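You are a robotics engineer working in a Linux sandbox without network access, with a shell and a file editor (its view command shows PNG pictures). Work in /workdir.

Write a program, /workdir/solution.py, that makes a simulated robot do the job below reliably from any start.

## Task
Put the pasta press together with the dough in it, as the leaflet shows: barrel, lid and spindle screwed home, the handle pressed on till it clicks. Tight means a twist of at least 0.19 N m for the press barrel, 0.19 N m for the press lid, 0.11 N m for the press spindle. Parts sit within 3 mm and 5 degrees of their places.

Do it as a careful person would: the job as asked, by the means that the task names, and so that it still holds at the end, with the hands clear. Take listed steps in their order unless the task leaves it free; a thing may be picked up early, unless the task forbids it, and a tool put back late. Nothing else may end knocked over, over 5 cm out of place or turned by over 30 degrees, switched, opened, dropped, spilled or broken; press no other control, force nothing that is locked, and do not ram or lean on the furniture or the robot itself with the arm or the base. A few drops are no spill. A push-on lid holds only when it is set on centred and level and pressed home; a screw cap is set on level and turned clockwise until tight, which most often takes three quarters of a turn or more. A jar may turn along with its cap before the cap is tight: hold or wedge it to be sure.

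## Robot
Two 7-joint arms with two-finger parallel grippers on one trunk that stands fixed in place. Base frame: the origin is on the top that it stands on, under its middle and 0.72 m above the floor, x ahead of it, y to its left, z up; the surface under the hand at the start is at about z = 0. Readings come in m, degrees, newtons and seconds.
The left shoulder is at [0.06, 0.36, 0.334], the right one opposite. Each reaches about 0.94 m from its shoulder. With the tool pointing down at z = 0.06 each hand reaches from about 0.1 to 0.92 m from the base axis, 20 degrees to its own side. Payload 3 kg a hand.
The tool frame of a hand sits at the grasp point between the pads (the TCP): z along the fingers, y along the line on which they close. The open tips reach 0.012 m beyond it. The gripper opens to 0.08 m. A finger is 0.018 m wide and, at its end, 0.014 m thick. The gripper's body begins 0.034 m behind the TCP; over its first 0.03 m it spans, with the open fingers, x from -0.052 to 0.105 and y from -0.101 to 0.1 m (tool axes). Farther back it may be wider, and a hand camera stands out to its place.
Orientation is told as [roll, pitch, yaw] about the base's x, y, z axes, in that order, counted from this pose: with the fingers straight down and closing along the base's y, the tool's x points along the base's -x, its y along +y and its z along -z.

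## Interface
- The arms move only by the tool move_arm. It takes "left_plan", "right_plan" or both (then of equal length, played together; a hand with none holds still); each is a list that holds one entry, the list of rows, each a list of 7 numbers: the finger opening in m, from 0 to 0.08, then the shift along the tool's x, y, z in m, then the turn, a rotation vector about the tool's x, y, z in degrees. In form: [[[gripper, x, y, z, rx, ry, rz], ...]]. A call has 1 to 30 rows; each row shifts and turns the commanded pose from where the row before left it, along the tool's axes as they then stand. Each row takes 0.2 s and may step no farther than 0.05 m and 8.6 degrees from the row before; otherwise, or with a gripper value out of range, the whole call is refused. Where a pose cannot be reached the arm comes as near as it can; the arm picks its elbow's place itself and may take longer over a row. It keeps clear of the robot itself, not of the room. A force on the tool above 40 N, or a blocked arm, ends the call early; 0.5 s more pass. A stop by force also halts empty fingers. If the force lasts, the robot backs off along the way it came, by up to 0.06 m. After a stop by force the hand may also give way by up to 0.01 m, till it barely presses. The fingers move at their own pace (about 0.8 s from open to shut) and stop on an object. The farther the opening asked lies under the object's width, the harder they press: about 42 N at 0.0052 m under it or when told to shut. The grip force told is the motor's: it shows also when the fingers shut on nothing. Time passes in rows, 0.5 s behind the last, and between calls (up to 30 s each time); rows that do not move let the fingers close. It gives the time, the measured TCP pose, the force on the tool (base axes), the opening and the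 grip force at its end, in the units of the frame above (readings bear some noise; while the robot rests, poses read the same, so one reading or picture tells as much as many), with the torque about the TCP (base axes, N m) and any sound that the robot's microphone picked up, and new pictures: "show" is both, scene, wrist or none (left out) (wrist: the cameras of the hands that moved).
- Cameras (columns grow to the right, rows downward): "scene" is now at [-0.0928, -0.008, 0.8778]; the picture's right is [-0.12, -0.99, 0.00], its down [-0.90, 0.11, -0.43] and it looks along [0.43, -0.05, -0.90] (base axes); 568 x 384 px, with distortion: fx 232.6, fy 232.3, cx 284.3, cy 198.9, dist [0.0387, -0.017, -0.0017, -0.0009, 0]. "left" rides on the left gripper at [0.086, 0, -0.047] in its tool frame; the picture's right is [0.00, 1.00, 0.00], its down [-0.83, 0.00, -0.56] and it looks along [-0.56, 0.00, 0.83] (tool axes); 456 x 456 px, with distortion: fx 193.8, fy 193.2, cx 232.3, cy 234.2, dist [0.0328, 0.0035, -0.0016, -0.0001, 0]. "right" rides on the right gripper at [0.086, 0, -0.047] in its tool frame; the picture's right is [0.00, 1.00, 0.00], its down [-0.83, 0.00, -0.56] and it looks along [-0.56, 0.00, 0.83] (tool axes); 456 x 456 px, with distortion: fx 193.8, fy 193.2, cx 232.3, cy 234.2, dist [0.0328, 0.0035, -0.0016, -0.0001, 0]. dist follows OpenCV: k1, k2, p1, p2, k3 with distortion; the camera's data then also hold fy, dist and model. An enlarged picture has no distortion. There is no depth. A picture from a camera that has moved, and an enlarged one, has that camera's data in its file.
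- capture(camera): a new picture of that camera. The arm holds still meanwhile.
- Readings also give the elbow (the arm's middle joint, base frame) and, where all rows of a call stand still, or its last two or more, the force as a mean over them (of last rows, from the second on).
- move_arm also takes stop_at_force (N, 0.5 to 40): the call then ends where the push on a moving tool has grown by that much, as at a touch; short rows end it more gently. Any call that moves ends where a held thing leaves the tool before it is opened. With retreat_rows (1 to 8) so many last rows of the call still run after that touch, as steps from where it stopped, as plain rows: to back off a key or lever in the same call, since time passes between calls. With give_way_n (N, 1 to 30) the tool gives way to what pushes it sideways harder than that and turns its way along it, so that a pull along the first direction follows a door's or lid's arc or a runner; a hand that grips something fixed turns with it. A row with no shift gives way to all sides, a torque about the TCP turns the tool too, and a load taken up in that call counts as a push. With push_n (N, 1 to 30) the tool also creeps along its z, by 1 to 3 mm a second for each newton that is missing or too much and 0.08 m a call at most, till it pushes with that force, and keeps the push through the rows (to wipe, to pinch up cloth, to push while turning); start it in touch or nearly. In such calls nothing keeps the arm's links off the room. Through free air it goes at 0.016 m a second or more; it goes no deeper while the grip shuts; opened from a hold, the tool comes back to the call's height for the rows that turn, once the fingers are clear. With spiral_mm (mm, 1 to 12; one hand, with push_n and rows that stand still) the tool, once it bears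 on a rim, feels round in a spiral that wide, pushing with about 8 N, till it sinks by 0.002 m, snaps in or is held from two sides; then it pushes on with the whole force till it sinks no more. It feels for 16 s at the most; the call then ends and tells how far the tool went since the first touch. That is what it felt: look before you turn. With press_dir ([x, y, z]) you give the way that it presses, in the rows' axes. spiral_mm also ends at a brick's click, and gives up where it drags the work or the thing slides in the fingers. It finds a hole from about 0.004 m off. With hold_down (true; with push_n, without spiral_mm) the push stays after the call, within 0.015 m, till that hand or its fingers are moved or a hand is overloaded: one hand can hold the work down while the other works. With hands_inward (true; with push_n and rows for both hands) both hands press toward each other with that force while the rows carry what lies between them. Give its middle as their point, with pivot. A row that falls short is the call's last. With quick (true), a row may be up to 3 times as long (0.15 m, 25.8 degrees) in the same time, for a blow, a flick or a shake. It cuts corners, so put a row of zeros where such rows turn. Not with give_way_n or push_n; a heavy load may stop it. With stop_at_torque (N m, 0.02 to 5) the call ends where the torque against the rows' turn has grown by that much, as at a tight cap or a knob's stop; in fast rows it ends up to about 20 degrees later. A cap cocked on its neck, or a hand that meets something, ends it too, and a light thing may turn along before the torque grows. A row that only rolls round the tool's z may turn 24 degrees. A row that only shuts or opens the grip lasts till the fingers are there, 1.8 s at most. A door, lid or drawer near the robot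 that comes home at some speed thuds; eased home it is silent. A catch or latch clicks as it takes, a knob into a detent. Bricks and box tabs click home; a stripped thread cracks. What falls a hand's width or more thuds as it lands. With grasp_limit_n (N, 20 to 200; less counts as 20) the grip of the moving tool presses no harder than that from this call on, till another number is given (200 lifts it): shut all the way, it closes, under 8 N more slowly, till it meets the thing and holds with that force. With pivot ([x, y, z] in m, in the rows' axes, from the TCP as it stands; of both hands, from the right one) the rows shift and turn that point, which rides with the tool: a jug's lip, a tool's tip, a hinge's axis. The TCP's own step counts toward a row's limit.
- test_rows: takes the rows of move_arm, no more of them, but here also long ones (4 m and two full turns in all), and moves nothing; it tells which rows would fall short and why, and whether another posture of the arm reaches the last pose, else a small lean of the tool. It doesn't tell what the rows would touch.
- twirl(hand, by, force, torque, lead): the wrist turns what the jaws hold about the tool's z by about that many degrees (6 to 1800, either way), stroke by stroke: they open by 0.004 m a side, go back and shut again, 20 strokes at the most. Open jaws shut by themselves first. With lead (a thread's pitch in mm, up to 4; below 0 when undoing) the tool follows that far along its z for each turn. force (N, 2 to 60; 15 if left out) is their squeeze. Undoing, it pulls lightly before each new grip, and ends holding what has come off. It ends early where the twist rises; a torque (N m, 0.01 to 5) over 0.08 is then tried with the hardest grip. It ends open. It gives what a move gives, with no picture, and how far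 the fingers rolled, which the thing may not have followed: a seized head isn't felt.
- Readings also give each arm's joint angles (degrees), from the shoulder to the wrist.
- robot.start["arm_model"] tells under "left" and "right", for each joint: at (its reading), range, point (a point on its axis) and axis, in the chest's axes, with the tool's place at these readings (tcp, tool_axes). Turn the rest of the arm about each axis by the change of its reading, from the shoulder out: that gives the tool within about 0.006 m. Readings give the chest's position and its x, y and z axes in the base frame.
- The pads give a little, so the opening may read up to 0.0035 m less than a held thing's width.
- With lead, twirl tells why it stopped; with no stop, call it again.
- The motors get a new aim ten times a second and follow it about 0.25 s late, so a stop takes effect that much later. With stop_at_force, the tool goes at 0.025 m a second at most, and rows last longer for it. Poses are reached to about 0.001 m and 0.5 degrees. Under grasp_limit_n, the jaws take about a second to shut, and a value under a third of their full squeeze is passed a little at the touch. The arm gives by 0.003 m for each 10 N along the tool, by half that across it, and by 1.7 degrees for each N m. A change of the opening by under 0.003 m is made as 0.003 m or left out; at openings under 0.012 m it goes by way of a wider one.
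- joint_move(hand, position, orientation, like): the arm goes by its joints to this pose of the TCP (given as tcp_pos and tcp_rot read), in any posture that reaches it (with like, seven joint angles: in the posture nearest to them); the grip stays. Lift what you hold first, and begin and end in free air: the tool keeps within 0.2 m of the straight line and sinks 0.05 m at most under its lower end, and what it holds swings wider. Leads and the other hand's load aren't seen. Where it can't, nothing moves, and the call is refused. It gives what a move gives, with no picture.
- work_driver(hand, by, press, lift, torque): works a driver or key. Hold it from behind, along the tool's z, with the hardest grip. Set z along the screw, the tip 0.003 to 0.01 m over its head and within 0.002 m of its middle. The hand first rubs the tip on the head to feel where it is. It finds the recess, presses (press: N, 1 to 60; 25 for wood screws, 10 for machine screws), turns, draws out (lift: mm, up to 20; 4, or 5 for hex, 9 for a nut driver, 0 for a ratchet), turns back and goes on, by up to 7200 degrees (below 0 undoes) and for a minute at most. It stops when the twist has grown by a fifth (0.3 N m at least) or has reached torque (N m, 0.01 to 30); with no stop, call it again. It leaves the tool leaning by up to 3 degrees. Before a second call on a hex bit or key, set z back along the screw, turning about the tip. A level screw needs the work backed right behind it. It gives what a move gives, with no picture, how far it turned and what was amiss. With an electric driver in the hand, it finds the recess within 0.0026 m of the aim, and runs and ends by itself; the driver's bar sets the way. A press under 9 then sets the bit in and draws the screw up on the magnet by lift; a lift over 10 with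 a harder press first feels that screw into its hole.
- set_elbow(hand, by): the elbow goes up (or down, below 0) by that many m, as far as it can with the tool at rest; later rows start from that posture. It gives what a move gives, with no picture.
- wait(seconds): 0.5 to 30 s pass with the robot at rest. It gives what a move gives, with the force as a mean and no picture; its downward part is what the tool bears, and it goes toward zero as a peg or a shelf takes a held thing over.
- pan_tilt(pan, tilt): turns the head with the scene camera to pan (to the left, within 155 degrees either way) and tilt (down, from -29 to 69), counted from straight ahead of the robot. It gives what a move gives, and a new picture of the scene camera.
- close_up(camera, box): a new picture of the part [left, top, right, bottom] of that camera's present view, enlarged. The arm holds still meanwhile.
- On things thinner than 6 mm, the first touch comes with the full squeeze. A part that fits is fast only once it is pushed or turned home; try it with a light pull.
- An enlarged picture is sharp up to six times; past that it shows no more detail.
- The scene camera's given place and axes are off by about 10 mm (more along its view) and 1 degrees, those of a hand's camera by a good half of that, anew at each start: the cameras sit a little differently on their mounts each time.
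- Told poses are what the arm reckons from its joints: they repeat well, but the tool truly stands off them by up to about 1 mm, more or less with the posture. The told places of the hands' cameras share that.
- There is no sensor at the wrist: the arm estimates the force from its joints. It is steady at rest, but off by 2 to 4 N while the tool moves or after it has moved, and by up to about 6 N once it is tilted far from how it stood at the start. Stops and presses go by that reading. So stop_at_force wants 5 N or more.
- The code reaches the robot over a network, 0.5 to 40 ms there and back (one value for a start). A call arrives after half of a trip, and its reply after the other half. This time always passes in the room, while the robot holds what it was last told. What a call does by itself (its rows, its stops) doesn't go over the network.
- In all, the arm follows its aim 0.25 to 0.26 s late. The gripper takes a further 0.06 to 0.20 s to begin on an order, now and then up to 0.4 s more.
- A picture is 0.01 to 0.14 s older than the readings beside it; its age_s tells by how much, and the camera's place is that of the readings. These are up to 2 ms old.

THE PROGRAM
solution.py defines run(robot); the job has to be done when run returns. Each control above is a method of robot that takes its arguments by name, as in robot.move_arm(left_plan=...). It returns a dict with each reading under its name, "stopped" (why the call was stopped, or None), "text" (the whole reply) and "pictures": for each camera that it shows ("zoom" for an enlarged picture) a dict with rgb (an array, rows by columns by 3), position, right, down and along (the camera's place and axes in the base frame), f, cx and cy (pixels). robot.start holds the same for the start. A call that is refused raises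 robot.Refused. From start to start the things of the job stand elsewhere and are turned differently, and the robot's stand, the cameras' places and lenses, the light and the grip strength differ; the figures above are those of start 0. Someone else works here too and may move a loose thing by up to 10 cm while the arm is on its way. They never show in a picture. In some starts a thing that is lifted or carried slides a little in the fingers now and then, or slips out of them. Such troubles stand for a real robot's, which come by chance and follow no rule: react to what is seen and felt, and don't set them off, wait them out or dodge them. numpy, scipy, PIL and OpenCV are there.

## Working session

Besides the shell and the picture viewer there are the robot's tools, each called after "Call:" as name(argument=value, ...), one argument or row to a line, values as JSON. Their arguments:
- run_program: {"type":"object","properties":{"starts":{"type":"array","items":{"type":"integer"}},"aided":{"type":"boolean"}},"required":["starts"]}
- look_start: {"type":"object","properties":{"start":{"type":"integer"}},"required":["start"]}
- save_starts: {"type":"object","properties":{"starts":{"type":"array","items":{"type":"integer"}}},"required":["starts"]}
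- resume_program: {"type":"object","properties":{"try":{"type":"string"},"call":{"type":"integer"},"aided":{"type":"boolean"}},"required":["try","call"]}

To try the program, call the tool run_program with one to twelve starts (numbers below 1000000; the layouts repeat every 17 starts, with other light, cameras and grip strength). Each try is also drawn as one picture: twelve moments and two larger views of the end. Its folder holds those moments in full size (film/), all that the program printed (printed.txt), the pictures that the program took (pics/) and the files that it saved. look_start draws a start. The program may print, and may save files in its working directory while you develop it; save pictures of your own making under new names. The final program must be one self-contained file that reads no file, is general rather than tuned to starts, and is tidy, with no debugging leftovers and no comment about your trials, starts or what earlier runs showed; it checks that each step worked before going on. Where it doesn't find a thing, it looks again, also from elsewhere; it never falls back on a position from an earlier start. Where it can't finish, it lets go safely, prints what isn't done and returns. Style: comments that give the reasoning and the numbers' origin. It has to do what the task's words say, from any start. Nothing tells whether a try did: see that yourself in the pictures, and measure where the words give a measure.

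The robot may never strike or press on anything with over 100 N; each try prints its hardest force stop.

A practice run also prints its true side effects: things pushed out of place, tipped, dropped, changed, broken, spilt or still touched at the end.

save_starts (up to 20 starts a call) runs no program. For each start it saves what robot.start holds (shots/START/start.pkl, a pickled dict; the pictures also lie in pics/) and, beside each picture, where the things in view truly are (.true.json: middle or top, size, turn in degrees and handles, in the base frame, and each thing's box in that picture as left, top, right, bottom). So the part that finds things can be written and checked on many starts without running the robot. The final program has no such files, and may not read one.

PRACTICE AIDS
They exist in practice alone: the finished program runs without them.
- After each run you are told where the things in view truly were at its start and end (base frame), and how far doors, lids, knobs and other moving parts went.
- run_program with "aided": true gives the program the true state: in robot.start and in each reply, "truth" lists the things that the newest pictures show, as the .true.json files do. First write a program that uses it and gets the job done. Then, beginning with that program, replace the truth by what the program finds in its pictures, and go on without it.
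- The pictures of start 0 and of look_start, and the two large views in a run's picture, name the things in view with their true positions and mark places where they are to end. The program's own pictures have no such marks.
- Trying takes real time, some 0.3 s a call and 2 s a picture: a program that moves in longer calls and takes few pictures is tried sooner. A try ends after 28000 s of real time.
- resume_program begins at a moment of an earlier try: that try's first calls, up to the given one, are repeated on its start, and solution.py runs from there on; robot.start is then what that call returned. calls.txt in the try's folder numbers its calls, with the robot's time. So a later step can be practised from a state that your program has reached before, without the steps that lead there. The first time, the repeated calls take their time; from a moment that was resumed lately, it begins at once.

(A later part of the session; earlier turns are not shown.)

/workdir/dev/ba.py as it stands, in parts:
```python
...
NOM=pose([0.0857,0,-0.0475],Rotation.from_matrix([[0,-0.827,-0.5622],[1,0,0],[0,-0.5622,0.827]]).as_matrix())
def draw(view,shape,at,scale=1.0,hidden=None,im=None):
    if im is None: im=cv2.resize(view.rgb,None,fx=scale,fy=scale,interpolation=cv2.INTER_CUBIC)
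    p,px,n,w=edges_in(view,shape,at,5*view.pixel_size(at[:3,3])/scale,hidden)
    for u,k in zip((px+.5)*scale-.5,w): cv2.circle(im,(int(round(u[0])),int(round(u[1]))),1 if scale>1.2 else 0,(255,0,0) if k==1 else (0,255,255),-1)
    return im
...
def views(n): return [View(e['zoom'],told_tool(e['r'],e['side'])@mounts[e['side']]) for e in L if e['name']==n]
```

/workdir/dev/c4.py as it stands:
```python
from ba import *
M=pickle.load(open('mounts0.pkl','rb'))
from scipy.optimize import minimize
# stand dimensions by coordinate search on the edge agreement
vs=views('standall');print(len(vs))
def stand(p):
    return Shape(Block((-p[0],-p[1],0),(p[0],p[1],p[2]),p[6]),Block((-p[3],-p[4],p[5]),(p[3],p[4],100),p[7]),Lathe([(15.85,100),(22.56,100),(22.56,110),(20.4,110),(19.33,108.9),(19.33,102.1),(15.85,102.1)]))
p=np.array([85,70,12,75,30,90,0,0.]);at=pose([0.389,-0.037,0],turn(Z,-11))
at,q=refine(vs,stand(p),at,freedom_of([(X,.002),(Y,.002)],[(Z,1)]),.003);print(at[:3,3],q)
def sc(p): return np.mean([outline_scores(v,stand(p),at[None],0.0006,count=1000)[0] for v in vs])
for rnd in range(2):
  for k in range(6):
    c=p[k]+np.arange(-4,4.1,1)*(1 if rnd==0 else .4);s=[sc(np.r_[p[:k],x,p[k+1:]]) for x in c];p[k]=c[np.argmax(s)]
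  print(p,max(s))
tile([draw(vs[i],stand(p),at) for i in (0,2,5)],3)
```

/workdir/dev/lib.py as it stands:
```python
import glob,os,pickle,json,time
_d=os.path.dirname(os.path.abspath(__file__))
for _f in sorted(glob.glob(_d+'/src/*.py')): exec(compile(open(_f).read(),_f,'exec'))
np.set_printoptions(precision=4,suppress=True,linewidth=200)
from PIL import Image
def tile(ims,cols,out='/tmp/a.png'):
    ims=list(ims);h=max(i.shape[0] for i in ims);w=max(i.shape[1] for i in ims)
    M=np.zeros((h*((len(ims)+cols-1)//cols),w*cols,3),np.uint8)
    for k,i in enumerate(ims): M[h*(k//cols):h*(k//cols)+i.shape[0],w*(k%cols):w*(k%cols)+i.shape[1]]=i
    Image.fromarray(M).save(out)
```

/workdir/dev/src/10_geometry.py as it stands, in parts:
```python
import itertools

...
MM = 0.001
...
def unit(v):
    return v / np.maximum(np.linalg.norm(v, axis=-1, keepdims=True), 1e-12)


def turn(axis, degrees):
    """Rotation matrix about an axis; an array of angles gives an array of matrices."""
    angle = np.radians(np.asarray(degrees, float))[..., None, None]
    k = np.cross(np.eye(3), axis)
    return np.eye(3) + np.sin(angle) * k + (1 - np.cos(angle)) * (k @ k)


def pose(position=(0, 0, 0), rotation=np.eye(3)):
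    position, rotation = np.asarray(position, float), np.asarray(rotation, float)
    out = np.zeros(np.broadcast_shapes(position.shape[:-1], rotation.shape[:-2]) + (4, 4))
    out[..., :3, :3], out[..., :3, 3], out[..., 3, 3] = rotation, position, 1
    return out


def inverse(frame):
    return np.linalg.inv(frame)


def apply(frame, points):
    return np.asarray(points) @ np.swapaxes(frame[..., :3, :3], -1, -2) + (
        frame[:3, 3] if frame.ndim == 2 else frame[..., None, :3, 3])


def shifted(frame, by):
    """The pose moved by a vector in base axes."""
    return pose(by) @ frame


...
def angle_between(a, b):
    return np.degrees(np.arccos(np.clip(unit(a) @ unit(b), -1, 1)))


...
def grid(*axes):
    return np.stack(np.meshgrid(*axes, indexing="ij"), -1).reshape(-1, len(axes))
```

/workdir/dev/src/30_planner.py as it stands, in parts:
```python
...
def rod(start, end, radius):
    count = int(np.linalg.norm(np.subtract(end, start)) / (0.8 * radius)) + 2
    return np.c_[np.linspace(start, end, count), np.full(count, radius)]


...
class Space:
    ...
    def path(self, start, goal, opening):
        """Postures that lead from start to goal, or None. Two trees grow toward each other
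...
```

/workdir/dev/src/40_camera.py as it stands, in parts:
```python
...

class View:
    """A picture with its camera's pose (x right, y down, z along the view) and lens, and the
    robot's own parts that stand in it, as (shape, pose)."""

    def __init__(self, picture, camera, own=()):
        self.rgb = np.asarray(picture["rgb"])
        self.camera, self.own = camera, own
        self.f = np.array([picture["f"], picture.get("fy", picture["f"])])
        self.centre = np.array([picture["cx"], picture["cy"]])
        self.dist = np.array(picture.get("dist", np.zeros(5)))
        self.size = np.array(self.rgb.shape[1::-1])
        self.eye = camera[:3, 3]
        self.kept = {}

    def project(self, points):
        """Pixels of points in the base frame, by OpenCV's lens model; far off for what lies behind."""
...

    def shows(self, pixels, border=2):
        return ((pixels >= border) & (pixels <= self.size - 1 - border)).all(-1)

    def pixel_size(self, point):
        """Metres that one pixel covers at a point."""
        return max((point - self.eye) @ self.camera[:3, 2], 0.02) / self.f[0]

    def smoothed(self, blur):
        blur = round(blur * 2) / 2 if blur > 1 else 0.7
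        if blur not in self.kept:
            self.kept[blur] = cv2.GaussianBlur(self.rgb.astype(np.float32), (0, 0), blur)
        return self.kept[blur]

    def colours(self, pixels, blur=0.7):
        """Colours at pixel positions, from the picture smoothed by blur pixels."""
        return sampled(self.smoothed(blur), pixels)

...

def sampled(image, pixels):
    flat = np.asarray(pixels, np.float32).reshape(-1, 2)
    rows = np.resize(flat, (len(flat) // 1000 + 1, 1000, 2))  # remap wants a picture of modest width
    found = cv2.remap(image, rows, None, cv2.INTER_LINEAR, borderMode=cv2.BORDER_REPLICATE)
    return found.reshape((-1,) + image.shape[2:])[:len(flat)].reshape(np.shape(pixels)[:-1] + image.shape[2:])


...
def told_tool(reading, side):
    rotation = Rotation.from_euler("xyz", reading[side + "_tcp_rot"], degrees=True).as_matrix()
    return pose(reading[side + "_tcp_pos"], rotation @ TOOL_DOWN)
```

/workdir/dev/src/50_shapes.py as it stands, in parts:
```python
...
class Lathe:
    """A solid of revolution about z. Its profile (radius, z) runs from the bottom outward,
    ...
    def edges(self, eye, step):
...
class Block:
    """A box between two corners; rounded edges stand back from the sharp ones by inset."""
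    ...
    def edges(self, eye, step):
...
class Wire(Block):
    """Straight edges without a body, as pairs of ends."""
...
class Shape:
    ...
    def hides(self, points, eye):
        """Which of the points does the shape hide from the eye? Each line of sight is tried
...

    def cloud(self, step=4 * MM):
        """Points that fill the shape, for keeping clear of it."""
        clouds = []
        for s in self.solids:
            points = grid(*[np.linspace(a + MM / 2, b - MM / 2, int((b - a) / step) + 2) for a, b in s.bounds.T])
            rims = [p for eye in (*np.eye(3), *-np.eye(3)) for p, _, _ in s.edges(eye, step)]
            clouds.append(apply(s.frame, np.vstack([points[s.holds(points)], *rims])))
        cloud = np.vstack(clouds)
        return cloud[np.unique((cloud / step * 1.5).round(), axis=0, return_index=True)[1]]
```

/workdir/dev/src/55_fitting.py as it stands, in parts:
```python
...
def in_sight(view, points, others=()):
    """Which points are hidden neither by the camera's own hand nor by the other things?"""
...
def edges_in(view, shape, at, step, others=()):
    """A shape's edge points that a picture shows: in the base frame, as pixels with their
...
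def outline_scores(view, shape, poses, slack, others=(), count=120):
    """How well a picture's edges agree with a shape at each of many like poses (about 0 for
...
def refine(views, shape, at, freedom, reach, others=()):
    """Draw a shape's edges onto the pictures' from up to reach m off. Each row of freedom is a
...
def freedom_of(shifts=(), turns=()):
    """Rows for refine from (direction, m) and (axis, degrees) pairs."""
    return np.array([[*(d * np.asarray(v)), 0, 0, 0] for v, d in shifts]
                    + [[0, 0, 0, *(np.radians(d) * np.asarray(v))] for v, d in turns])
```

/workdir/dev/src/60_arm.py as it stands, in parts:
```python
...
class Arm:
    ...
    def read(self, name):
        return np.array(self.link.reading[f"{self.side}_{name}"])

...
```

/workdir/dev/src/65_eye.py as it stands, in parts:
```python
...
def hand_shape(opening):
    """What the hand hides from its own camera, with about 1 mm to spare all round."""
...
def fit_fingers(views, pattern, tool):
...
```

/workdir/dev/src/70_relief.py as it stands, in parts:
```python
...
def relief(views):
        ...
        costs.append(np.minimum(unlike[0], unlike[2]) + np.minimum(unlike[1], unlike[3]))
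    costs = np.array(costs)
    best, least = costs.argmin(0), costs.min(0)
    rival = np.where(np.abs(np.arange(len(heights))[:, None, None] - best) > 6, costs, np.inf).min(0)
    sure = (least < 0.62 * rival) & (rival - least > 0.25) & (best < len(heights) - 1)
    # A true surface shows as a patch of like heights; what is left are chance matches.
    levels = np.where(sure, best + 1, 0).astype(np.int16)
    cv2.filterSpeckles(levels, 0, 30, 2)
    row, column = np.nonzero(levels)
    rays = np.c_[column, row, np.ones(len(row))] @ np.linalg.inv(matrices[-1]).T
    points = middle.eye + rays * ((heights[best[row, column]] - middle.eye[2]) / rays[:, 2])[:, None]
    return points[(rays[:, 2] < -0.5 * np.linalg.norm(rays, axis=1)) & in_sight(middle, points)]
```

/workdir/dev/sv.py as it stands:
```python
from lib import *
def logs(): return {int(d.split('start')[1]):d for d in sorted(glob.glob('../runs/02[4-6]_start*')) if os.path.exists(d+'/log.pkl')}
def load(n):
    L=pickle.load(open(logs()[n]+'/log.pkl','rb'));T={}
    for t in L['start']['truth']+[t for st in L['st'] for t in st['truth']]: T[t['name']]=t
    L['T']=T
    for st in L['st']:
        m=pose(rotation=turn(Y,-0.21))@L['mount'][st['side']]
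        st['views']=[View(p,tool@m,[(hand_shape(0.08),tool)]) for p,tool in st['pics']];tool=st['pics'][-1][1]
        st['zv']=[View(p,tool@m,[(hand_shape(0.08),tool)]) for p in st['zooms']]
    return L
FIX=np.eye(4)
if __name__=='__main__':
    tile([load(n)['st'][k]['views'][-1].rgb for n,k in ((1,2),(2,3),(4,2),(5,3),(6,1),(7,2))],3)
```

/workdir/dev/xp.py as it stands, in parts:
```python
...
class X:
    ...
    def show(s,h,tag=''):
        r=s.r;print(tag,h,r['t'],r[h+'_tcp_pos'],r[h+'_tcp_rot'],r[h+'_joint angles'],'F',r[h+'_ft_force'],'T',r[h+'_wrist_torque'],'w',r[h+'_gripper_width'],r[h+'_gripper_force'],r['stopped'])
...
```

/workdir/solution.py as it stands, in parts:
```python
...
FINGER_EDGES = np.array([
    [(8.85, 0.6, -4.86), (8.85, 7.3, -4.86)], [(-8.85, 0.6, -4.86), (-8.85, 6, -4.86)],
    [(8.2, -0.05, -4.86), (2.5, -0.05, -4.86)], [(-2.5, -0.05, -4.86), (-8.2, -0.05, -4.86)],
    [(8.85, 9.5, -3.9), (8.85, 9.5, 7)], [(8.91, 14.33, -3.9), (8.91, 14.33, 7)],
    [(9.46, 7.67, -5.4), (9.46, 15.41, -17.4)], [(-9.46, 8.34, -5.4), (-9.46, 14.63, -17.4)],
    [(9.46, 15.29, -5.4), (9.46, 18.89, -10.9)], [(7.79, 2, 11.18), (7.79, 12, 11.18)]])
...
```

View /tmp/a.png

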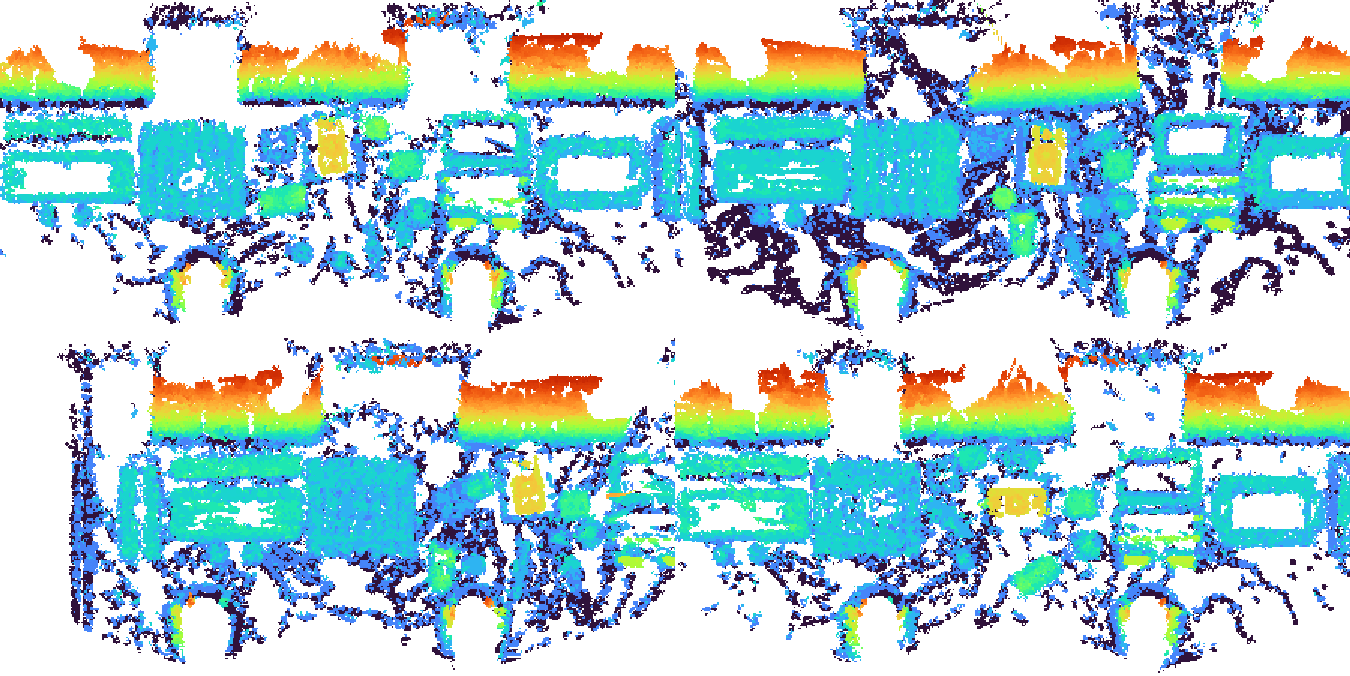

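```bash
cd /workdir/dev; sed -i 's/hidden=None,im=None/hidden=(),im=None/' ba.py; ./py c4.py
```

```text
8
[ 0.3898 -0.037   0.    ] 0.3904443968043507
[83. 69. 12. 71. 32. 92.  0.  0.] 0.50776512900339
[83.  69.  12.  69.4 32.  91.6  0.   0. ] 0.543026532204877
```

View /tmp/a.png

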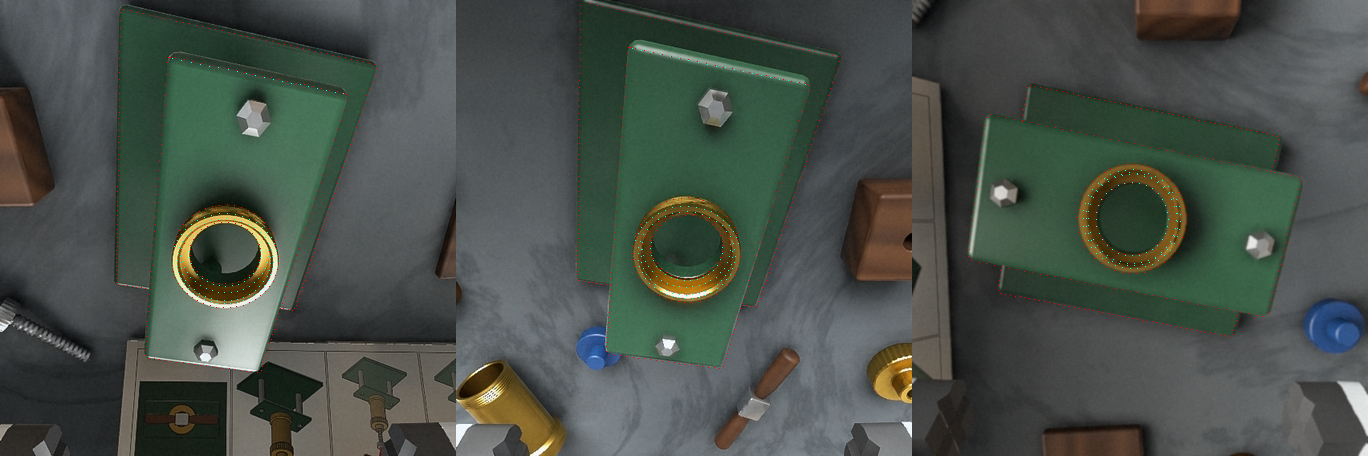

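```bash
cd /workdir/dev; python3 - <<'E'
p='src/70_relief.py';s=open(p).read()
s=s.replace("""    row, column = np.nonzero(levels)
""","""    # An edge lends its height to the plain ground beside it, so only the edge itself is kept.
    slope = sum(np.abs(cv2.Sobel(images[-1], -1, *d)).sum(2) for d in ((1, 0), (0, 1)))
    row, column = np.nonzero(levels * (slope > 0.5 * cv2.dilate(slope, np.ones((7, 7)))))
""")
open(p,'w').write(s)
p='src/40_camera.py';s=open(p).read()
s=s.replace("def __init__(self, picture, camera, own=()):","def __init__(self, picture, camera, own=(), cast=(0, 0)):").replace("self.camera, self.own = camera, own","self.camera, self.own, self.cast = camera, own, cast")
s=s.replace('''

def sampled(''','''
    def chroma(self, blur):
        """Logarithms of red to green and of green to blue: they do not change with the light's strength."""
        return -np.diff(np.log(self.smoothed(blur) + 3), axis=-1)

    def paint(self, colour):
        """How much each pixel looks like a colour of COLOURS, from 0 to 1."""
        if colour not in self.kept:
            a, b = np.moveaxis(self.chroma(0.7) - np.float32(self.cast), -1, 0)
            hue, spread, least, most = COLOURS[colour]
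            off = np.abs((np.degrees(np.arctan2(b, a)) - hue + 180) % 360 - 180)
            depth = np.hypot(a, b)
            like = ramp(spread - off, 6) * ramp(depth - least, 0.1) * ramp(most - depth, 0.1)
            if colour == "thread":  # grey as the table is, but it glints where the table is plain
                light = np.log(self.smoothed(0.7)[..., 1] + 10)
                blur = np.clip(0.003 / self.pixel_size(self.eye * [1, 1, 0]), 1.3, 12)
                swing = cv2.GaussianBlur(np.abs(light - cv2.GaussianBlur(light, (0, 0), blur)), (0, 0), blur / 2)
                like = like * ramp(swing - 0.05, 0.06)
            self.kept[colour] = like.astype(np.float32)
        return self.kept[colour]


def ramp(value, width):
    return np.clip(0.5 + value / width, 0, 1)


def sampled(''')
s=s.replace('''

class View:''','''# In the plane of View.chroma, with the grey table at the origin: hue and how far it may be off
# (degrees), least and greatest distance from grey.
COLOURS = {"green": (140, 30, 0.16, 2), "brass": (71, 10, 0.62, 3), "bronze": (52, 9, 0.55, 2),
           "dough": (78, 14, 0.2, 0.7), "blue": (226, 25, 0.25, 3), "wood": (34, 12, 0.2, 0.8),
           "steel": (0, 360, -1, 0.2), "thread": (0, 360, -1, 0.18)}


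class View:''')
open(p,'w').write(s)
E
cat > src/72_parts.py <<'E'
# ------------------------------------------------------- the press's parts
# Sizes in mm, measured in close-ups. Each part's z is its axis as it goes into the press,
# counted from its foot.

class Part:
    """A rigid thing: its solids by colour, and the ways in which it can rest on a level top,
    as (tilt about its y, roll about its x, the turn after which it looks the same again)."""

    def __init__(self, name, rests, **coats):
        self.name = name
        self.coats = {colour: Shape(*solids) for colour, solids in coats.items()}
        self.shape = Shape(*itertools.chain(*coats.values()))
        self.cloud = self.shape.cloud()
        self.rests = []
        for tilt, roll, period in rests:
            rest = pose(rotation=turn(Y, tilt) @ turn(X, roll)) @ pose(-self.shape.middle)
            self.rests.append((shifted(rest, -apply(rest, self.cloud)[:, 2].min() * Z), np.arange(0, period or 1, 10)))


def standing_at(x, profile):
    return Lathe(profile, pose(x * MM * X))


UPRIGHT, UPSIDE_DOWN, LYING = (0, 0, 0), (180, 0, 0), (90, 0, 360)
RING = Lathe([(15.85, 100), (22.56, 100), (22.56, 110), (20.4, 110), (19.33, 108.9), (19.33, 102.1), (15.85, 102.1)])
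STAND = Part("stand", [(0, 0, 180)], brass=[RING],
             green=[Block((-85, -70, 0), (85, 70, 12), 1.2), Block((-70, -33, 90), (70, 33, 100), 1)],
             steel=[standing_at(x, profile) for x in (-56, 56) for profile in (
                 [(0, 12), (6, 12), (6, 90), (0, 90)], [(0, 100), (7.5, 100), (7.5, 105), (4, 109), (0, 109)])])
HOLDER = Part("holder", [(0, 0, 90)], wood=[Block((-30, -30, 0), (30, 30, 36), 0.4),
                                            Lathe([(7, 35.9), (7.1, 35.9), (7.1, 36), (7, 36)])])
DIE = Part("die", [UPRIGHT, (90, 0, 180)],
           bronze=[Lathe([(0, 0), (17.85, 0), (18.95, 1.1), (18.95, 14.9), (17.85, 16), (0, 16)])])
BARREL = Part("barrel", [(92.6, 0, 360), UPRIGHT, UPSIDE_DOWN],
              brass=[Lathe([(23.3, 0), (27, 0), (27, 13.5), (23.4, 16.2), (23.4, 95), (20, 95), (20, 11), (23.3, 11)])])
DOUGH = Part("dough", [UPRIGHT, (90, 0, 180)],
             dough=[Lathe([(0, 0), (16, 0), (17.4, 1.4), (17.4, 48.6), (16, 50), (0, 50)])])
PISTON = Part("piston", [UPRIGHT, LYING, UPSIDE_DOWN, (128, 0, 360)],
              blue=[Lathe([(0, 0), (19, 0), (19, 12.1), (7.9, 12.1), (7.9, 26), (0, 26)])])
LID = Part("lid", [UPRIGHT, UPSIDE_DOWN, LYING, (132, 0, 360)],
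           brass=[Lathe([(23.5, 0), (27.5, 0), (27.5, 18), (12.9, 18), (12.9, 34), (7.7, 34), (6.43, 32.7),
                         (6.43, 12), (23.5, 12)])])
# The square on the spindle's head may stand at any angle; here it is taken as round.
SPINDLE = Part("spindle", [(84, 0, 360)],
               thread=[Lathe([(0, 0), (4.7, 0), (5.7, 1), (5.7, 69.2), (12.85, 69.2), (12.85, 81.7), (5.3, 81.7),
                              (5.3, 94), (0, 94)])])
HANDLE = Part("handle", [(0, roll, 180) for roll in (0, 90, 180, 270)], steel=[Block((-12, -11, 0), (12, 11, 19), 0.3)],
              wood=[Lathe([(0, 12), (6, 12), (8.7, 28), (8.7, 68), (7, 70), (0, 70)], pose(0.0095 * Z, turn(Y, end)))
                    for end in (-90, 90)])
E
cat > src/74_finding.py <<'E'
# ------------------------------------------------------------ finding a part

CELL = 3 * MM  # of the view from above in which parts are looked for
LOOSE = freedom_of([(X, 8 * MM), (Y, 8 * MM), (Z, 6 * MM)], [(X, 4), (Y, 4), (Z, 10)])


def likeness(view, part, at, others=()):
    """How far a part at this pose fills its outline with its own colours, less how far they
    spill over it."""
    corners = view.project(apply(at, grid(*part.shape.bounds.T)))
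    low, high = np.clip([corners.min(0) - 8, corners.max(0) + 8], 0, view.size - 1)
    step = max(np.sqrt(np.prod(high - low) / 2500), 1)
    pixels = grid(*[np.arange(a, b + step, step) for a, b in zip(low, high)])
    pixels = pixels.reshape(-1, len(np.arange(low[1], high[1] + step, step)), 2)
    rays = view.rays(pixels.reshape(-1, 2))
    distance = np.linalg.norm(apply(at, part.shape.middle) - view.eye)
    behind = apply(inverse(at), view.eye + (distance + part.shape.reach) * rays)
    free = in_sight(view, view.eye + distance * rays, others).reshape(pixels.shape[:2])
    colour, *minor = sorted(part.coats, key=lambda c: c == "steel")
    covers = {c: shape.hides(behind, apply(inverse(at), view.eye)).reshape(free.shape) for c, shape in part.coats.items()}
    body = np.any(list(covers.values()), 0)
    halo = ndimage.binary_dilation(body, iterations=4) & ~ndimage.binary_dilation(body, iterations=2) & free
    if (body & free).sum() < 0.25 * body.sum() + 5 or not halo.any():
        return 0.0
    painted = np.max([covers[c] * sampled(view.paint(c), pixels) for c in covers], 0)
    fills = [painted[cover & free].mean() for cover in covers.values() if (cover & free).any()]
    return float(min(fills) - 0.7 * sampled(view.paint(colour), pixels[halo]).mean())


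def guesses(view, part, rest, yaws, centre, radius, floor):
    """Likely poses of a part in one way of resting: each colour's picture is laid onto the level
    of the solids that bear it, and compared with their plan view. Gives lists of like poses."""
    cells = np.arange(-int(radius / CELL), int(radius / CELL) + 1) * CELL
    ground = grid(centre[0] + cells, centre[1] + cells, [floor])
    half = int(part.shape.reach / CELL) + 5
    scores = np.zeros((len(yaws), len(cells), len(cells)), np.float32)
    for colour, shape in part.coats.items():
        cloud = apply(rest, shape.cloud(CELL))
        level = ground + np.percentile(cloud[:, 2], 70) * Z
        above = np.where(in_sight(view, level), sampled(view.paint(colour), view.project(level)), 0.2)
        for score, yaw in zip(scores, yaws):
            plan = np.zeros((2 * half + 1,) * 2, np.uint8)
            plan[tuple((cloud @ turn(Z, yaw).T / CELL + half + 0.5).astype(int).T[:2])] = 1
            plan = cv2.morphologyEx(plan, cv2.MORPH_CLOSE, np.ones((2, 2)), anchor=(0, 0))
            halo = cv2.dilate(plan, np.ones((9, 9))) - cv2.dilate(plan, np.ones((5, 5)))
            kernel = plan / plan.sum() - (colour != "steel") * 0.6 * halo / halo.sum()
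            score += cv2.filter2D(above.reshape(score.shape).astype(np.float32), -1, kernel) / len(part.coats)
    best = scores.max(0)
    peaks = np.flatnonzero((best == ndimage.maximum_filter(best, 15)) & (best > 0.3))
    found = []
    for peak in peaks[np.argsort(-best.flat[peaks])][:5]:
        row, column = np.unravel_index(peak, best.shape)
        window = scores[:, max(row - 5, 0):row + 6, max(column - 5, 0):column + 6]
        poses = []
        for i in np.flatnonzero(window.max((1, 2)) > best.flat[peak] - 0.1):
            a, b = np.unravel_index(window[i].argmax(), window.shape[1:])
            spot = ground[(max(row - 5, 0) + a) * len(cells) + max(column - 5, 0) + b]
            poses.append(pose(spot, turn(Z, yaws[i])) @ rest)
        found.append((best.flat[peak], poses))
    return found


def matched(views, part, poses, radius, others=(), freedom=LOOSE, keep=2):
    """The best fit that starts from one of the poses, each tried up to radius aside: (worth, pose).
    The worth is the mean of the share of edges and of colour that agree."""
    view = views[-1]
    slack = max(radius / 5, view.pixel_size(apply(poses[0], part.shape.middle)))
    aside = np.arange(-int(radius / slack), int(radius / slack) + 1) * slack
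    aside = pose(np.vstack([np.zeros(3), grid(aside, aside, [0])]))
    tried = [(outline_scores(view, part.shape, aside @ at, slack, others), at) for at in poses]
    tried.sort(key=lambda t: -t[0].max())
    fits = [refine(views, part.shape, aside[s.argmax()] @ at, freedom, 3 * slack, others) for s, at in tried[:keep]]
    return max((((share + likeness(view, part, at, others)) / 2, at) for at, share in fits), key=lambda f: f[0])


def search(views, part, centre, radius, others=(), floor=0.0):
    """Every likely place of a part round a spot, as (worth, pose), the best first."""
    likely = [g for rest, yaws in part.rests for g in guesses(views[-1], part, rest, yaws, centre, radius, floor)]
    likely = [poses for score, poses in likely if score > max(s for s, _ in likely) - 0.3]
    return sorted((matched(views, part, poses, 0.01, others) for poses in likely), key=lambda f: -f[0])
E
python3 - <<'E'
p='/workdir/dev/src/40_camera.py';s=open(p).read()
s=s.replace('''    def shows(self''','''    def rays(self, pixels):
        """Directions in which the pixels look, in the base frame."""
        flat = cv2.undistortPoints(((pixels - self.centre) / self.f)[:, None], np.eye(3), self.dist)[:, 0]
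        return unit(np.c_[flat, np.ones(len(flat))]) @ self.camera[:3, :3].T

    def shows(self''')
open(p,'w').write(s)
p='/workdir/dev/src/50_shapes.py';s=open(p).read()
s=s.replace("    def cloud(self, step","    @functools.cache\n    def cloud(self, step");open(p,'w').write(s)
p='/workdir/dev/src/10_geometry.py';s=open(p).read()
s=s.replace("import itertools","import functools\nimport itertools");open(p,'w').write(s)
p='/workdir/dev/src/70_relief.py';s=open(p).read()
s+='''

def colour_cast(view):
    """The chroma of the grey table top, which is the commonest one under the camera."""
    ground = view.eye * [1, 1, 0] + grid(*[np.linspace(-0.25, 0.25, 50)] * 2, [0])
    found = sampled(view.chroma(2), view.project(ground[in_sight(view, ground)]))
    cast = np.median(found, 0)
    for _ in range(5):
        cast = np.median(found[np.argsort(np.linalg.norm(found - cast, axis=1))[:len(found) // 3]], 0)
    return cast
'''
open(p,'w').write(s)
p='/workdir/dev/sv.py';s=open(p).read()
s=s.replace("    return L\n","""        c=colour_cast(st['views'][-1])
        for v in st['views']+st['zv']: v.cast=c
    return L
NAMES={'pasta press stand':STAND,'bronze pasta die':DIE,'pasta dough':DOUGH,'press piston':PISTON,'press barrel':BARREL,'press lid':LID,'press spindle':SPINDLE,'press handle':HANDLE,'spindle holder':HOLDER}
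def draw(view,shape,at,scale=1.0,others=(),im=None):
    if im is None: im=cv2.resize(view.rgb,None,fx=scale,fy=scale,interpolation=cv2.INTER_CUBIC)
    p,px,n,w=edges_in(view,shape,at,5*view.pixel_size(apply(at,shape.middle))/scale,others)
    for u,k in zip((px+.5)*scale-.5,w): cv2.circle(im,(int(round(u[0])),int(round(u[1]))),1 if scale>1.2 else 0,(255,0,0) if k==1 else (0,255,255),-1)
    return im
""");open(p,'w').write(s)
E
cat > d1.py <<'E'
from sv import *
import sys
for n in map(int,sys.argv[1:]) if len(sys.argv)>1 else sorted(logs()):
    L=load(n);t0=time.time();line=f'{n:2d}'
    for name,part in NAMES.items():
        F=[f for st in L['st'] for f in search(st['views'],part,[.33,st['y']],.33)]
        c=np.array(L['T'][name]['centre']);d=np.array([np.linalg.norm(apply(a,part.shape.middle)-c) for w,a in F]);w=np.array([f[0] for f in F])
        good=d<0.02;b=np.argmax(np.where(good,w,-1));tl=angle_between(F[b][1][:3,2],Z)-L['T'][name]['tilt']
        line+=f" {part.name[:4]} {w[b]*good[b]*100:2.0f}/{max(w[~good],default=0)*100:2.0f} {d[b]*1000:.0f}mm{'' if abs(tl)<8 else ' T%.0f'%tl}|"
    print(line,round(time.time()-t0),flush=True)
E
./py d1.py 0 1 2
```

```text
 0 stan 68/42 3mm| die 83/53 1mm| doug 88/22 2mm| pist 88/ 0 12mm T179| barr 82/32 5mm| lid 76/50 3mm| spin 60/57 4mm| hand 79/59 2mm T90| hold 87/65 3mm| 29
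 1 stan 72/42 2mm| die 85/50 2mm| doug 91/ 0 2mm| pist 86/ 0 3mm| barr 61/45 12mm| lid 77/59 3mm| spin 64/64 3mm| hand 81/51 3mm T89| hold 86/56 4mm| 29
 2 stan 68/42 3mm| die 83/39 2mm| doug 94/43 1mm| pist 91/ 0 11mm T178| barr 83/45 7mm| lid 82/63 5mm| spin 58/63 6mm| hand 83/45 1mm T92| hold 92/70 4mm| 28
```

```bash
cd /workdir/dev; (./py d1.py 3 4 5 6 7 8 9 > /tmp/o1 &  ./py d1.py 10 11 12 13 14 15 16 > /tmp/o2; wait); cat /tmp/o1 /tmp/o2
```

```text
 3 stan 71/44 1mm| die 79/52 3mm| doug 95/ 0 1mm| pist 88/ 0 10mm T126| barr 79/37 5mm| lid 75/57 4mm| spin 67/57 6mm T-10| hand 80/61 1mm| hold 86/51 4mm| 37
 4 stan 68/44 2mm| die 81/54 0mm| doug 92/30 2mm| pist 86/ 0 11mm T177| barr 72/52 6mm| lid 81/60 2mm| spin 69/57 2mm| hand 83/46 1mm| hold 91/60 6mm| 35
 5 stan 54/45 2mm| die 85/45 2mm| doug 94/ 0 2mm| pist 87/ 0 12mm T177| barr 80/37 5mm| lid 82/50 4mm| spin 63/59 5mm| hand 84/46 2mm T91| hold 91/62 4mm| 35
 6 stan 73/50 3mm| die 84/50 3mm| doug 93/35 2mm| pist 93/ 0 12mm T179| barr 82/39 6mm| lid 83/60 4mm| spin  0/62 1180mm| hand 87/47 3mm T88| hold 90/72 5mm| 28
 7 stan 68/41 2mm| die 78/51 4mm| doug 87/ 0 2mm| pist 88/ 0 12mm T177| barr 79/35 4mm| lid 79/56 2mm| spin 63/63 3mm| hand 75/45 3mm| hold 85/53 3mm| 28
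 8 stan 72/51 4mm| die 86/60 1mm| doug 86/ 0 2mm| pist 91/ 0 12mm T177| barr 80/36 6mm| lid 80/60 1mm| spin  0/53 567mm| hand 86/43 2mm T179| hold 90/68 4mm| 27
 9 stan 68/45 2mm| die 87/53 2mm| doug 88/36 4mm| pist 89/ 0 13mm T179| barr 81/38 5mm| lid 82/67 5mm| spin 75/59 4mm| hand 73/39 2mm| hold 89/65 4mm| 26
10 stan 67/40 3mm| die 84/56 3mm| doug 94/ 0 3mm| pist 88/ 0 12mm T179| barr 79/41 5mm| lid 80/54 3mm| spin 69/55 5mm| hand 85/64 4mm T178| hold 90/59 5mm| 35
11 stan 53/44 7mm| die 88/50 3mm| doug 92/31 2mm| pist 89/ 0 12mm T177| barr 71/44 5mm| lid 81/53 2mm| spin 54/55 13mm| hand 83/53 1mm T178| hold 91/63 4mm| 37
12 stan 71/44 3mm| die 83/59 1mm| doug 93/44 2mm| pist 92/ 0 13mm T178| barr 80/39 5mm| lid 83/59 4mm| spin 61/66 3mm| hand 81/62 3mm T90| hold 90/59 6mm| 34
13 stan 68/44 3mm| die 85/50 1mm| doug 92/31 2mm| pist 90/ 0 12mm T178| barr 76/41 3mm| lid 83/58 4mm| spin 71/59 4mm| hand 85/44 2mm T179| hold 90/64 4mm| 27
14 stan 54/45 4mm| die 81/59 1mm| doug 95/29 1mm| pist 89/ 0 15mm T178| barr 70/36 5mm| lid 76/48 4mm| spin 69/53 3mm| hand 78/46 3mm T91| hold 86/58 3mm| 29
15 stan 70/45 1mm| die 83/58 3mm| doug 92/ 0 1mm| pist 83/ 0 11mm T179| barr 78/44 5mm| lid 81/62 2mm| spin  0/60 628mm| hand 84/45 2mm T91| hold 87/58 4mm| 26
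16 stan 70/40 3mm| die 80/52 4mm| doug 83/55 3mm| pist 90/ 0 15mm T179| barr 80/45 7mm| lid 71/58 4mm| spin 43/53 3mm| hand 82/41 4mm T90| hold 87/67 4mm| 27
```

```bash
cd /workdir/dev; cat > d2.py <<'E'
from sv import *
ims=[]
for n,k in ((6,1),(8,3),(15,3),(16,2)):
    L=load(n);v=L['st'][k]['views'][-1];im=(v.rgb*.5).astype(np.uint8);im[...,0]+=(v.paint('thread')*127).astype(np.uint8)
    cv2.circle(im,tuple(v.project(L['T']['press spindle']['centre']).astype(int).tolist()),35,(0,255,0));ims.append(im[:340])
tile(ims,2)
E
./py d2.py
```

```text
(no output)
```

View /tmp/a.png

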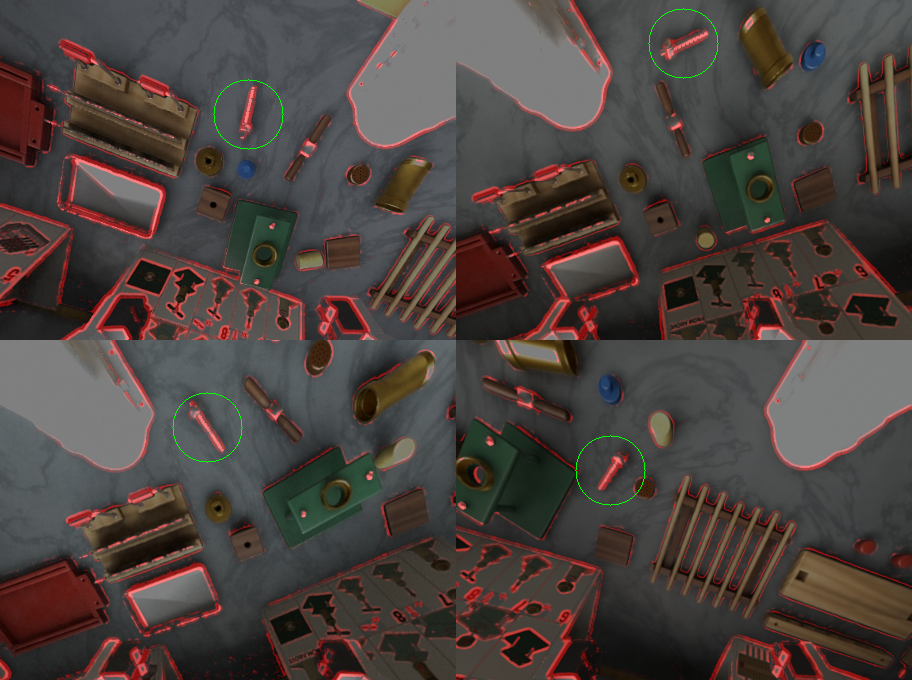

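```bash
cd /workdir/dev; python3 - <<'E'
p='src/74_finding.py';s=open(p).read()
s=s.replace('''            kernel = plan / plan.sum() - (colour != "steel") * 0.6 * halo / halo.sum()
            score += cv2.filter2D(above.reshape(score.shape).astype(np.float32), -1, kernel) / len(part.coats)
''','''            fill, spill = (cv2.filter2D(above, -1, k / k.sum()) for k in (plan, halo))
            # The root makes a little spill count, as at the ends of a rim that only looks like a rod.
            score += (fill - (colour != "steel") * 0.6 * np.sqrt(np.maximum(spill, 0))) / len(part.coats)
''').replace('''view.project(level)), 0.2)
''','''view.project(level)), 0.1)
        above = above.reshape(scores.shape[1:]).astype(np.float32)
''').replace("(best > 0.3))","(best > 0.2))").replace("[:5]:","[:6]:")
a=s.index("def matched(");
s=s[:a]+'''def ribbing(view, at):
    """How much of the light's change along the spindle's shank has the thread's pitch of 4 mm."""
    along = np.arange(6, 64, 0.5) * MM
    toward = unit(apply(inverse(at), view.eye) * [1, 1, 0])
    lines = np.array([0.0055 * turn(Z, a) @ toward for a in range(-45, 46, 15)])[:, None] + along[:, None] * Z
    light = view.colours(view.project(apply(at, lines.reshape(-1, 3))))[:, 1].reshape(len(lines), -1)
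    light -= ndimage.uniform_filter1d(light, 24)
    waves = np.exp(2j * np.pi * along[:, None] / (np.linspace(3.8, 4.2, 9) * MM))
    return float((np.abs(light @ waves) ** 2).sum(0).max() * 2 / len(along) / ((light ** 2).sum() + 9 * light.size))


def worth(view, part, at, share, others):
    """How well a pose accounts for a picture; about 0.5 and more for the true one. Edges count by
    their length, less the fifth that chance bears out, so that a way of resting does not win
    by having few of them to show."""
    middle = apply(at, part.shape.middle)
    usual = pose(middle * [1, 1, 0]) @ part.rests[0][0]
    length, usual = ((0.4 + 0.6 * part.shape.edges(apply(inverse(p), view.eye), 2 * MM)[2]).sum() for p in (at, usual))
    value = ((share - 0.2) * min(length / usual, 1.2) + likeness(view, part, at, others)) / 2
    if part is SPINDLE and view.pixel_size(middle) < 1.2 * MM:
        value += 0.5 * min(ribbing(view, at), 0.4) - 0.1
    lowest = apply(at, part.cloud)[:, 2].min()
    return value - 15 * max(-lowest - 3 * MM, 0)  # nothing sinks into the table


def matched(views, part, poses, radius, others=(), freedom=LOOSE, keep=2):
    """The best fit that starts from one of the poses, each tried up to radius aside: (worth, pose)."""
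    view = views[-1]
    slack = max(radius / 7, view.pixel_size(apply(poses[0], part.shape.middle)))
    aside = np.arange(-int(radius / slack), int(radius / slack) + 1) * slack
    aside = pose(np.vstack([np.zeros(3), grid(aside, aside, [0])]))
    tried = [(outline_scores(view, part.shape, aside @ at, slack, others), at) for at in poses]
    tried.sort(key=lambda t: -t[0].max())
    fits = [refine(views, part.shape, aside[s.argmax()] @ at, freedom, 3 * slack, others) for s, at in tried[:keep]]
    return max(((worth(view, part, at, share, others), at) for at, share in fits), key=lambda f: f[0])


def search(views, part, centre, radius, others=(), floor=0.0):
    """Every likely place of a part round a spot, as (worth, pose), the best first."""
    likely = [g for rest, yaws in part.rests for g in guesses(views[-1], part, rest, yaws, centre, radius, floor)]
    likely = [poses for score, poses in likely if score > max(s for s, _ in likely) - 0.3]
    return sorted((matched(views, part, poses, 0.01, others) for poses in likely), key=lambda f: -f[0])
'''
s=s.replace('''    cells = np.arange(-int(radius / CELL), int(radius / CELL) + 1) * CELL
    ground = grid(centre[0] + cells, centre[1] + cells, [floor])
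    half = int(part.shape.reach / CELL) + 5
''','''    half = int(part.shape.reach / CELL) + 5
    cells = np.arange(-int(radius / CELL) - half, int(radius / CELL) + half + 1) * CELL
    ground = grid(centre[0] + cells, centre[1] + cells, [floor])
''').replace('''    best = scores.max(0)
''','''    best = np.pad(scores.max(0)[half:-half, half:-half], half)
''')
open(p,'w').write(s)
E
cat > d3.py <<'E'
from sv import *
import sys
for n in map(int,sys.argv[1:]) if len(sys.argv)>1 else sorted(logs()):
    L=load(n);t0=time.time();line=f'{n:2d}'
    for name,part in NAMES.items():
        c=np.array(L['T'][name]['centre']);F=[];rank=-1
        for st in L['st']:
            seen=[]
            for w,a in search(st['views'],part,[.33,st['y']],.3):
                m=apply(a,part.shape.middle)
                if any(np.linalg.norm(m-s)<.02 for s in seen) or w<.25: continue
                seen.append(m)
                if np.linalg.norm(m-c)<.02: rank=len(seen)-1 if rank<0 else min(rank,len(seen)-1)
                v=max(st['zv'],key=lambda v:min(v.project(m).min(),456-v.project(m).max()))
                if not v.shows(v.project(m),15): 
                    if np.linalg.norm(m-c)<.02: F.append((w,a))
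                    continue
                F+=search([v],part,m,.02)
        d=np.array([np.linalg.norm(apply(a,part.shape.middle)-c) for w,a in F]);w=np.array([f[0] for f in F])
        if not len(F): line+=' NONE|';continue
        good=d<0.02;b=np.argmax(np.where(good,w,-1));tl=angle_between(F[b][1][:3,2],Z)-L['T'][name]['tilt']
        line+=f" {part.name[:3]}{rank} {w[b]*good[b]*100:2.0f}/{max(w[~good],default=0)*100:2.0f} {d[b]*1000:.0f}{'' if abs(tl)<8 else ' T%.0f'%tl}|"
    print(line,round(time.time()-t0),flush=True)
E
(./py d3.py 0 1 2 3 4 5 6 7 8 > /tmp/o1 &  ./py d3.py 9 10 11 12 13 14 15 16 > /tmp/o2; wait); cat /tmp/o1 /tmp/o2
```

```text
 0 sta0 65/42 2| die0 78/43 2| dou0 77/ 0 5| pis0 75/ 0 5| bar0 72/ 0 5| lid0 64/48 9| spi0 37/32 7| han0 64/28 4 T177| hol0 63/52 13| 56
 1 sta0 62/28 2| die0 75/33 2| dou0 78/ 0 2| pis0 75/ 0 3| bar0 62/19 5| lid0 65/41 11| spi0 53/22 5| han0 63/26 7| hol0 70/47 9| 67
 2 sta0 59/25 4| die0 78/33 2| dou0 81/ 0 3| pis0 72/ 0 7| bar0 75/43 4| lid0 76/53 3| spi0 66/46 7| han0 66/34 5| hol0 78/57 4| 66
 3 sta0 68/36 2| die0 70/35 1| dou0 82/ 0 3| pis0 77/ 0 3| bar0 60/27 6| lid0 68/45 2| spi0 54/37 5| han0 70/27 1| hol0 67/53 12| 64
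 4 sta0 68/46 4| die0 72/44 1| dou0 82/ 0 1| pis0 77/ 0 1| bar0 55/30 13| lid0 75/58 1| spi0 65/36 7| han0 69/41 4 T178| hol0 75/47 6| 60
 5 sta0 50/25 2| die0 74/32 1| dou0 83/ 0 3| pis0 75/45 3| bar0 72/21 2| lid0 71/33 3| spi0 60/36 4| han0 59/31 2| hol0 78/41 5| 56
 6 sta0 68/34 2| die0 75/41 2| dou0 84/35 2| pis0 81/ 0 4| bar0 72/28 5| lid0 75/39 6| spi1 52/40 6| han0 72/31 4| hol0 73/56 8| 72
 7 sta0 65/35 1| die0 68/40 4| dou0 76/ 0 3| pis0 73/ 0 1| bar0 70/21 4| lid0 68/40 9| spi0 39/25 10| han0 67/34 2| hol0 71/47 8| 69
 8 sta0 68/46 5| die0 76/43 2| dou0 70/ 0 5| pis0 74/ 0 7| bar0 79/41 3| lid0 72/52 2| spi3 38/33 4| han0 69/40 4 T178| hol0 74/61 6| 67
 9 sta0 67/29 3| die0 73/41 1| dou0 77/ 0 2 T15| pis0 77/ 0 4| bar0 72/16 4| lid0 68/41 7| spi0 64/36 2| han0 66/27 6 T177| hol0 73/57 6| 59
10 sta0 55/39 4| die0 75/42 2| dou0 82/ 0 4| pis0 71/ 0 5| bar0 62/28 7| lid0 73/42 4| spi0 58/41 5| han0 68/40 3 T94| hol0 71/53 9| 67
11 sta0 70/35 2| die0 78/39 4| dou0 74/ 0 2| pis0 70/ 0 7| bar0 63/26 5| lid0 71/54 3| spi2 53/39 5| han0 62/28 2 T172| hol0 71/49 11| 62
12 sta0 62/20 3| die0 74/44 3| dou0 73/ 0 7| pis0 77/54 5| bar0 49/28 7| lid0 77/42 2| spi0 64/34 8| han0 64/28 4 T178| hol0 74/46 7| 64
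13 sta0 66/32 3| die0 70/36 2| dou0 78/ 0 4| pis0 75/ 0 6| bar0 71/31 3| lid0 72/17 6| spi0 71/38 4| han0 74/28 2| hol0 74/54 9| 54
14 sta0 66/29 2| die0 74/43 1| dou0 81/ 0 4| pis0 75/ 0 5| bar0 57/26 5| lid0 70/44 2| spi0 46/29 7| han0 70/28 3 T177| hol0 68/53 10| 61
15 sta0 68/30 3| die0 73/43 3| dou0 70/ 0 3| pis0 70/45 9| bar0 59/47 4| lid0 75/54 3| spi1 56/32 6| han0 69/29 4| hol0 72/52 9| 68
16 sta0 67/28 6| die0 76/37 2| dou0 58/ 0 2| pis0 74/ 0 3| bar0 71/41 7| lid0 65/44 1| spi0 59/39 8| han0 68/27 2 T86| hol0 72/58 6| 71
```

```bash
cd /workdir/dev; cat > cl.py <<'E'
from sv import *
if not os.path.exists('close0.pkl'):
    D=pickle.load(open('../runs/006_start0/log.pkl','rb'));NOM=pose([0.0857,0,-0.0475],Rotation.from_matrix([[0,-0.827,-0.5622],[1,0,0],[0,-0.5622,0.827]]).as_matrix())
    F=pickle.load(open('fingers0.pkl','rb'));M={}
    for i in (6,15):
        s=F[i]['side'];f=FINGER_EDGES+[0,F[i]['r'][s+'_gripper_width']/2/MM,0]
        M[s]=inverse(fit_fingers([View(F[k]['zoom'],NOM) for k in (i,i+1)],Shape(Wire(np.vstack([f,f*[1,-1,1]]))),np.eye(4))[0])@NOM
    pickle.dump((M,[(e['name'],e['side'],told_tool(e['r'],e['side']),e['zoom']) for e in D['log'] if 'finger' not in e['name']],{t['name']:t for t in D['start']['truth']}),open('close0.pkl','wb'))
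M,LL,T=pickle.load(open('close0.pkl','rb'));CAST={'left':(-.0565,-.028),'right':(-.02,0)}
def views(n): return [View(z,tool@M[s],[(hand_shape(.08),tool)],CAST[s]) for name,s,tool,z in LL if name==n]
def truth(name):
    t=T[name];part=NAMES[name];R=turn(Z,225 if part is SPINDLE else t['yaw'])@turn(Y,t['tilt']);return pose(np.array(t['centre'])-R@part.shape.middle,R)
if __name__=='__main__':
  ims=[]
  for name,part in NAMES.items():
    if part is STAND: continue
    vs=views(name);at,q=refine(vs,part.shape,truth(name),LOOSE,.004);m=apply(at,part.shape.middle);E=[]
    for v in vs:
        w,a=matched([v],part,[at],.004);d=apply(a,part.shape.middle)-m;r=unit(m-v.eye);E.append([d@r*1000,np.linalg.norm(d-(d@r)*r)*1000,angle_between(a[:3,2],at[:3,2]),w])
    E=np.array(E);print(f'{part.name:8s}',len(vs),round(q,2),((m-T[name]['centre'])*1000).round(1),'low',round(apply(at,part.cloud)[:,2].min()*1000,1),'tilt',angle_between(at[:3,2],Z).round(1),'depth',E[:,0].mean().round(1),E[:,0].std().round(1),'lat',E[:,1].mean().round(1),E[:,1].max().round(1),'ang',E[:,2].mean().round(1),E[:,2].max().round(1),'w',E[:,3].min().round(2),E[:,3].mean().round(2))
    ims.append(draw(vs[2],part.shape,at))
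  tile(ims,4)
E
./py cl.py
```

```text
die      2 0.68 [0.2 0.1 0.1] low 0.0 tilt 0.3 depth -0.4 0.2 lat 0.2 0.3 ang 0.4 0.4 w 0.72 0.73Traceback (most recent call last):
  File "/workdir/dev/cl.py", line 21, in <module>
    ims.append(draw(vs[2],part.shape,at))
                    ~~^^^
IndexError: list index out of range
```

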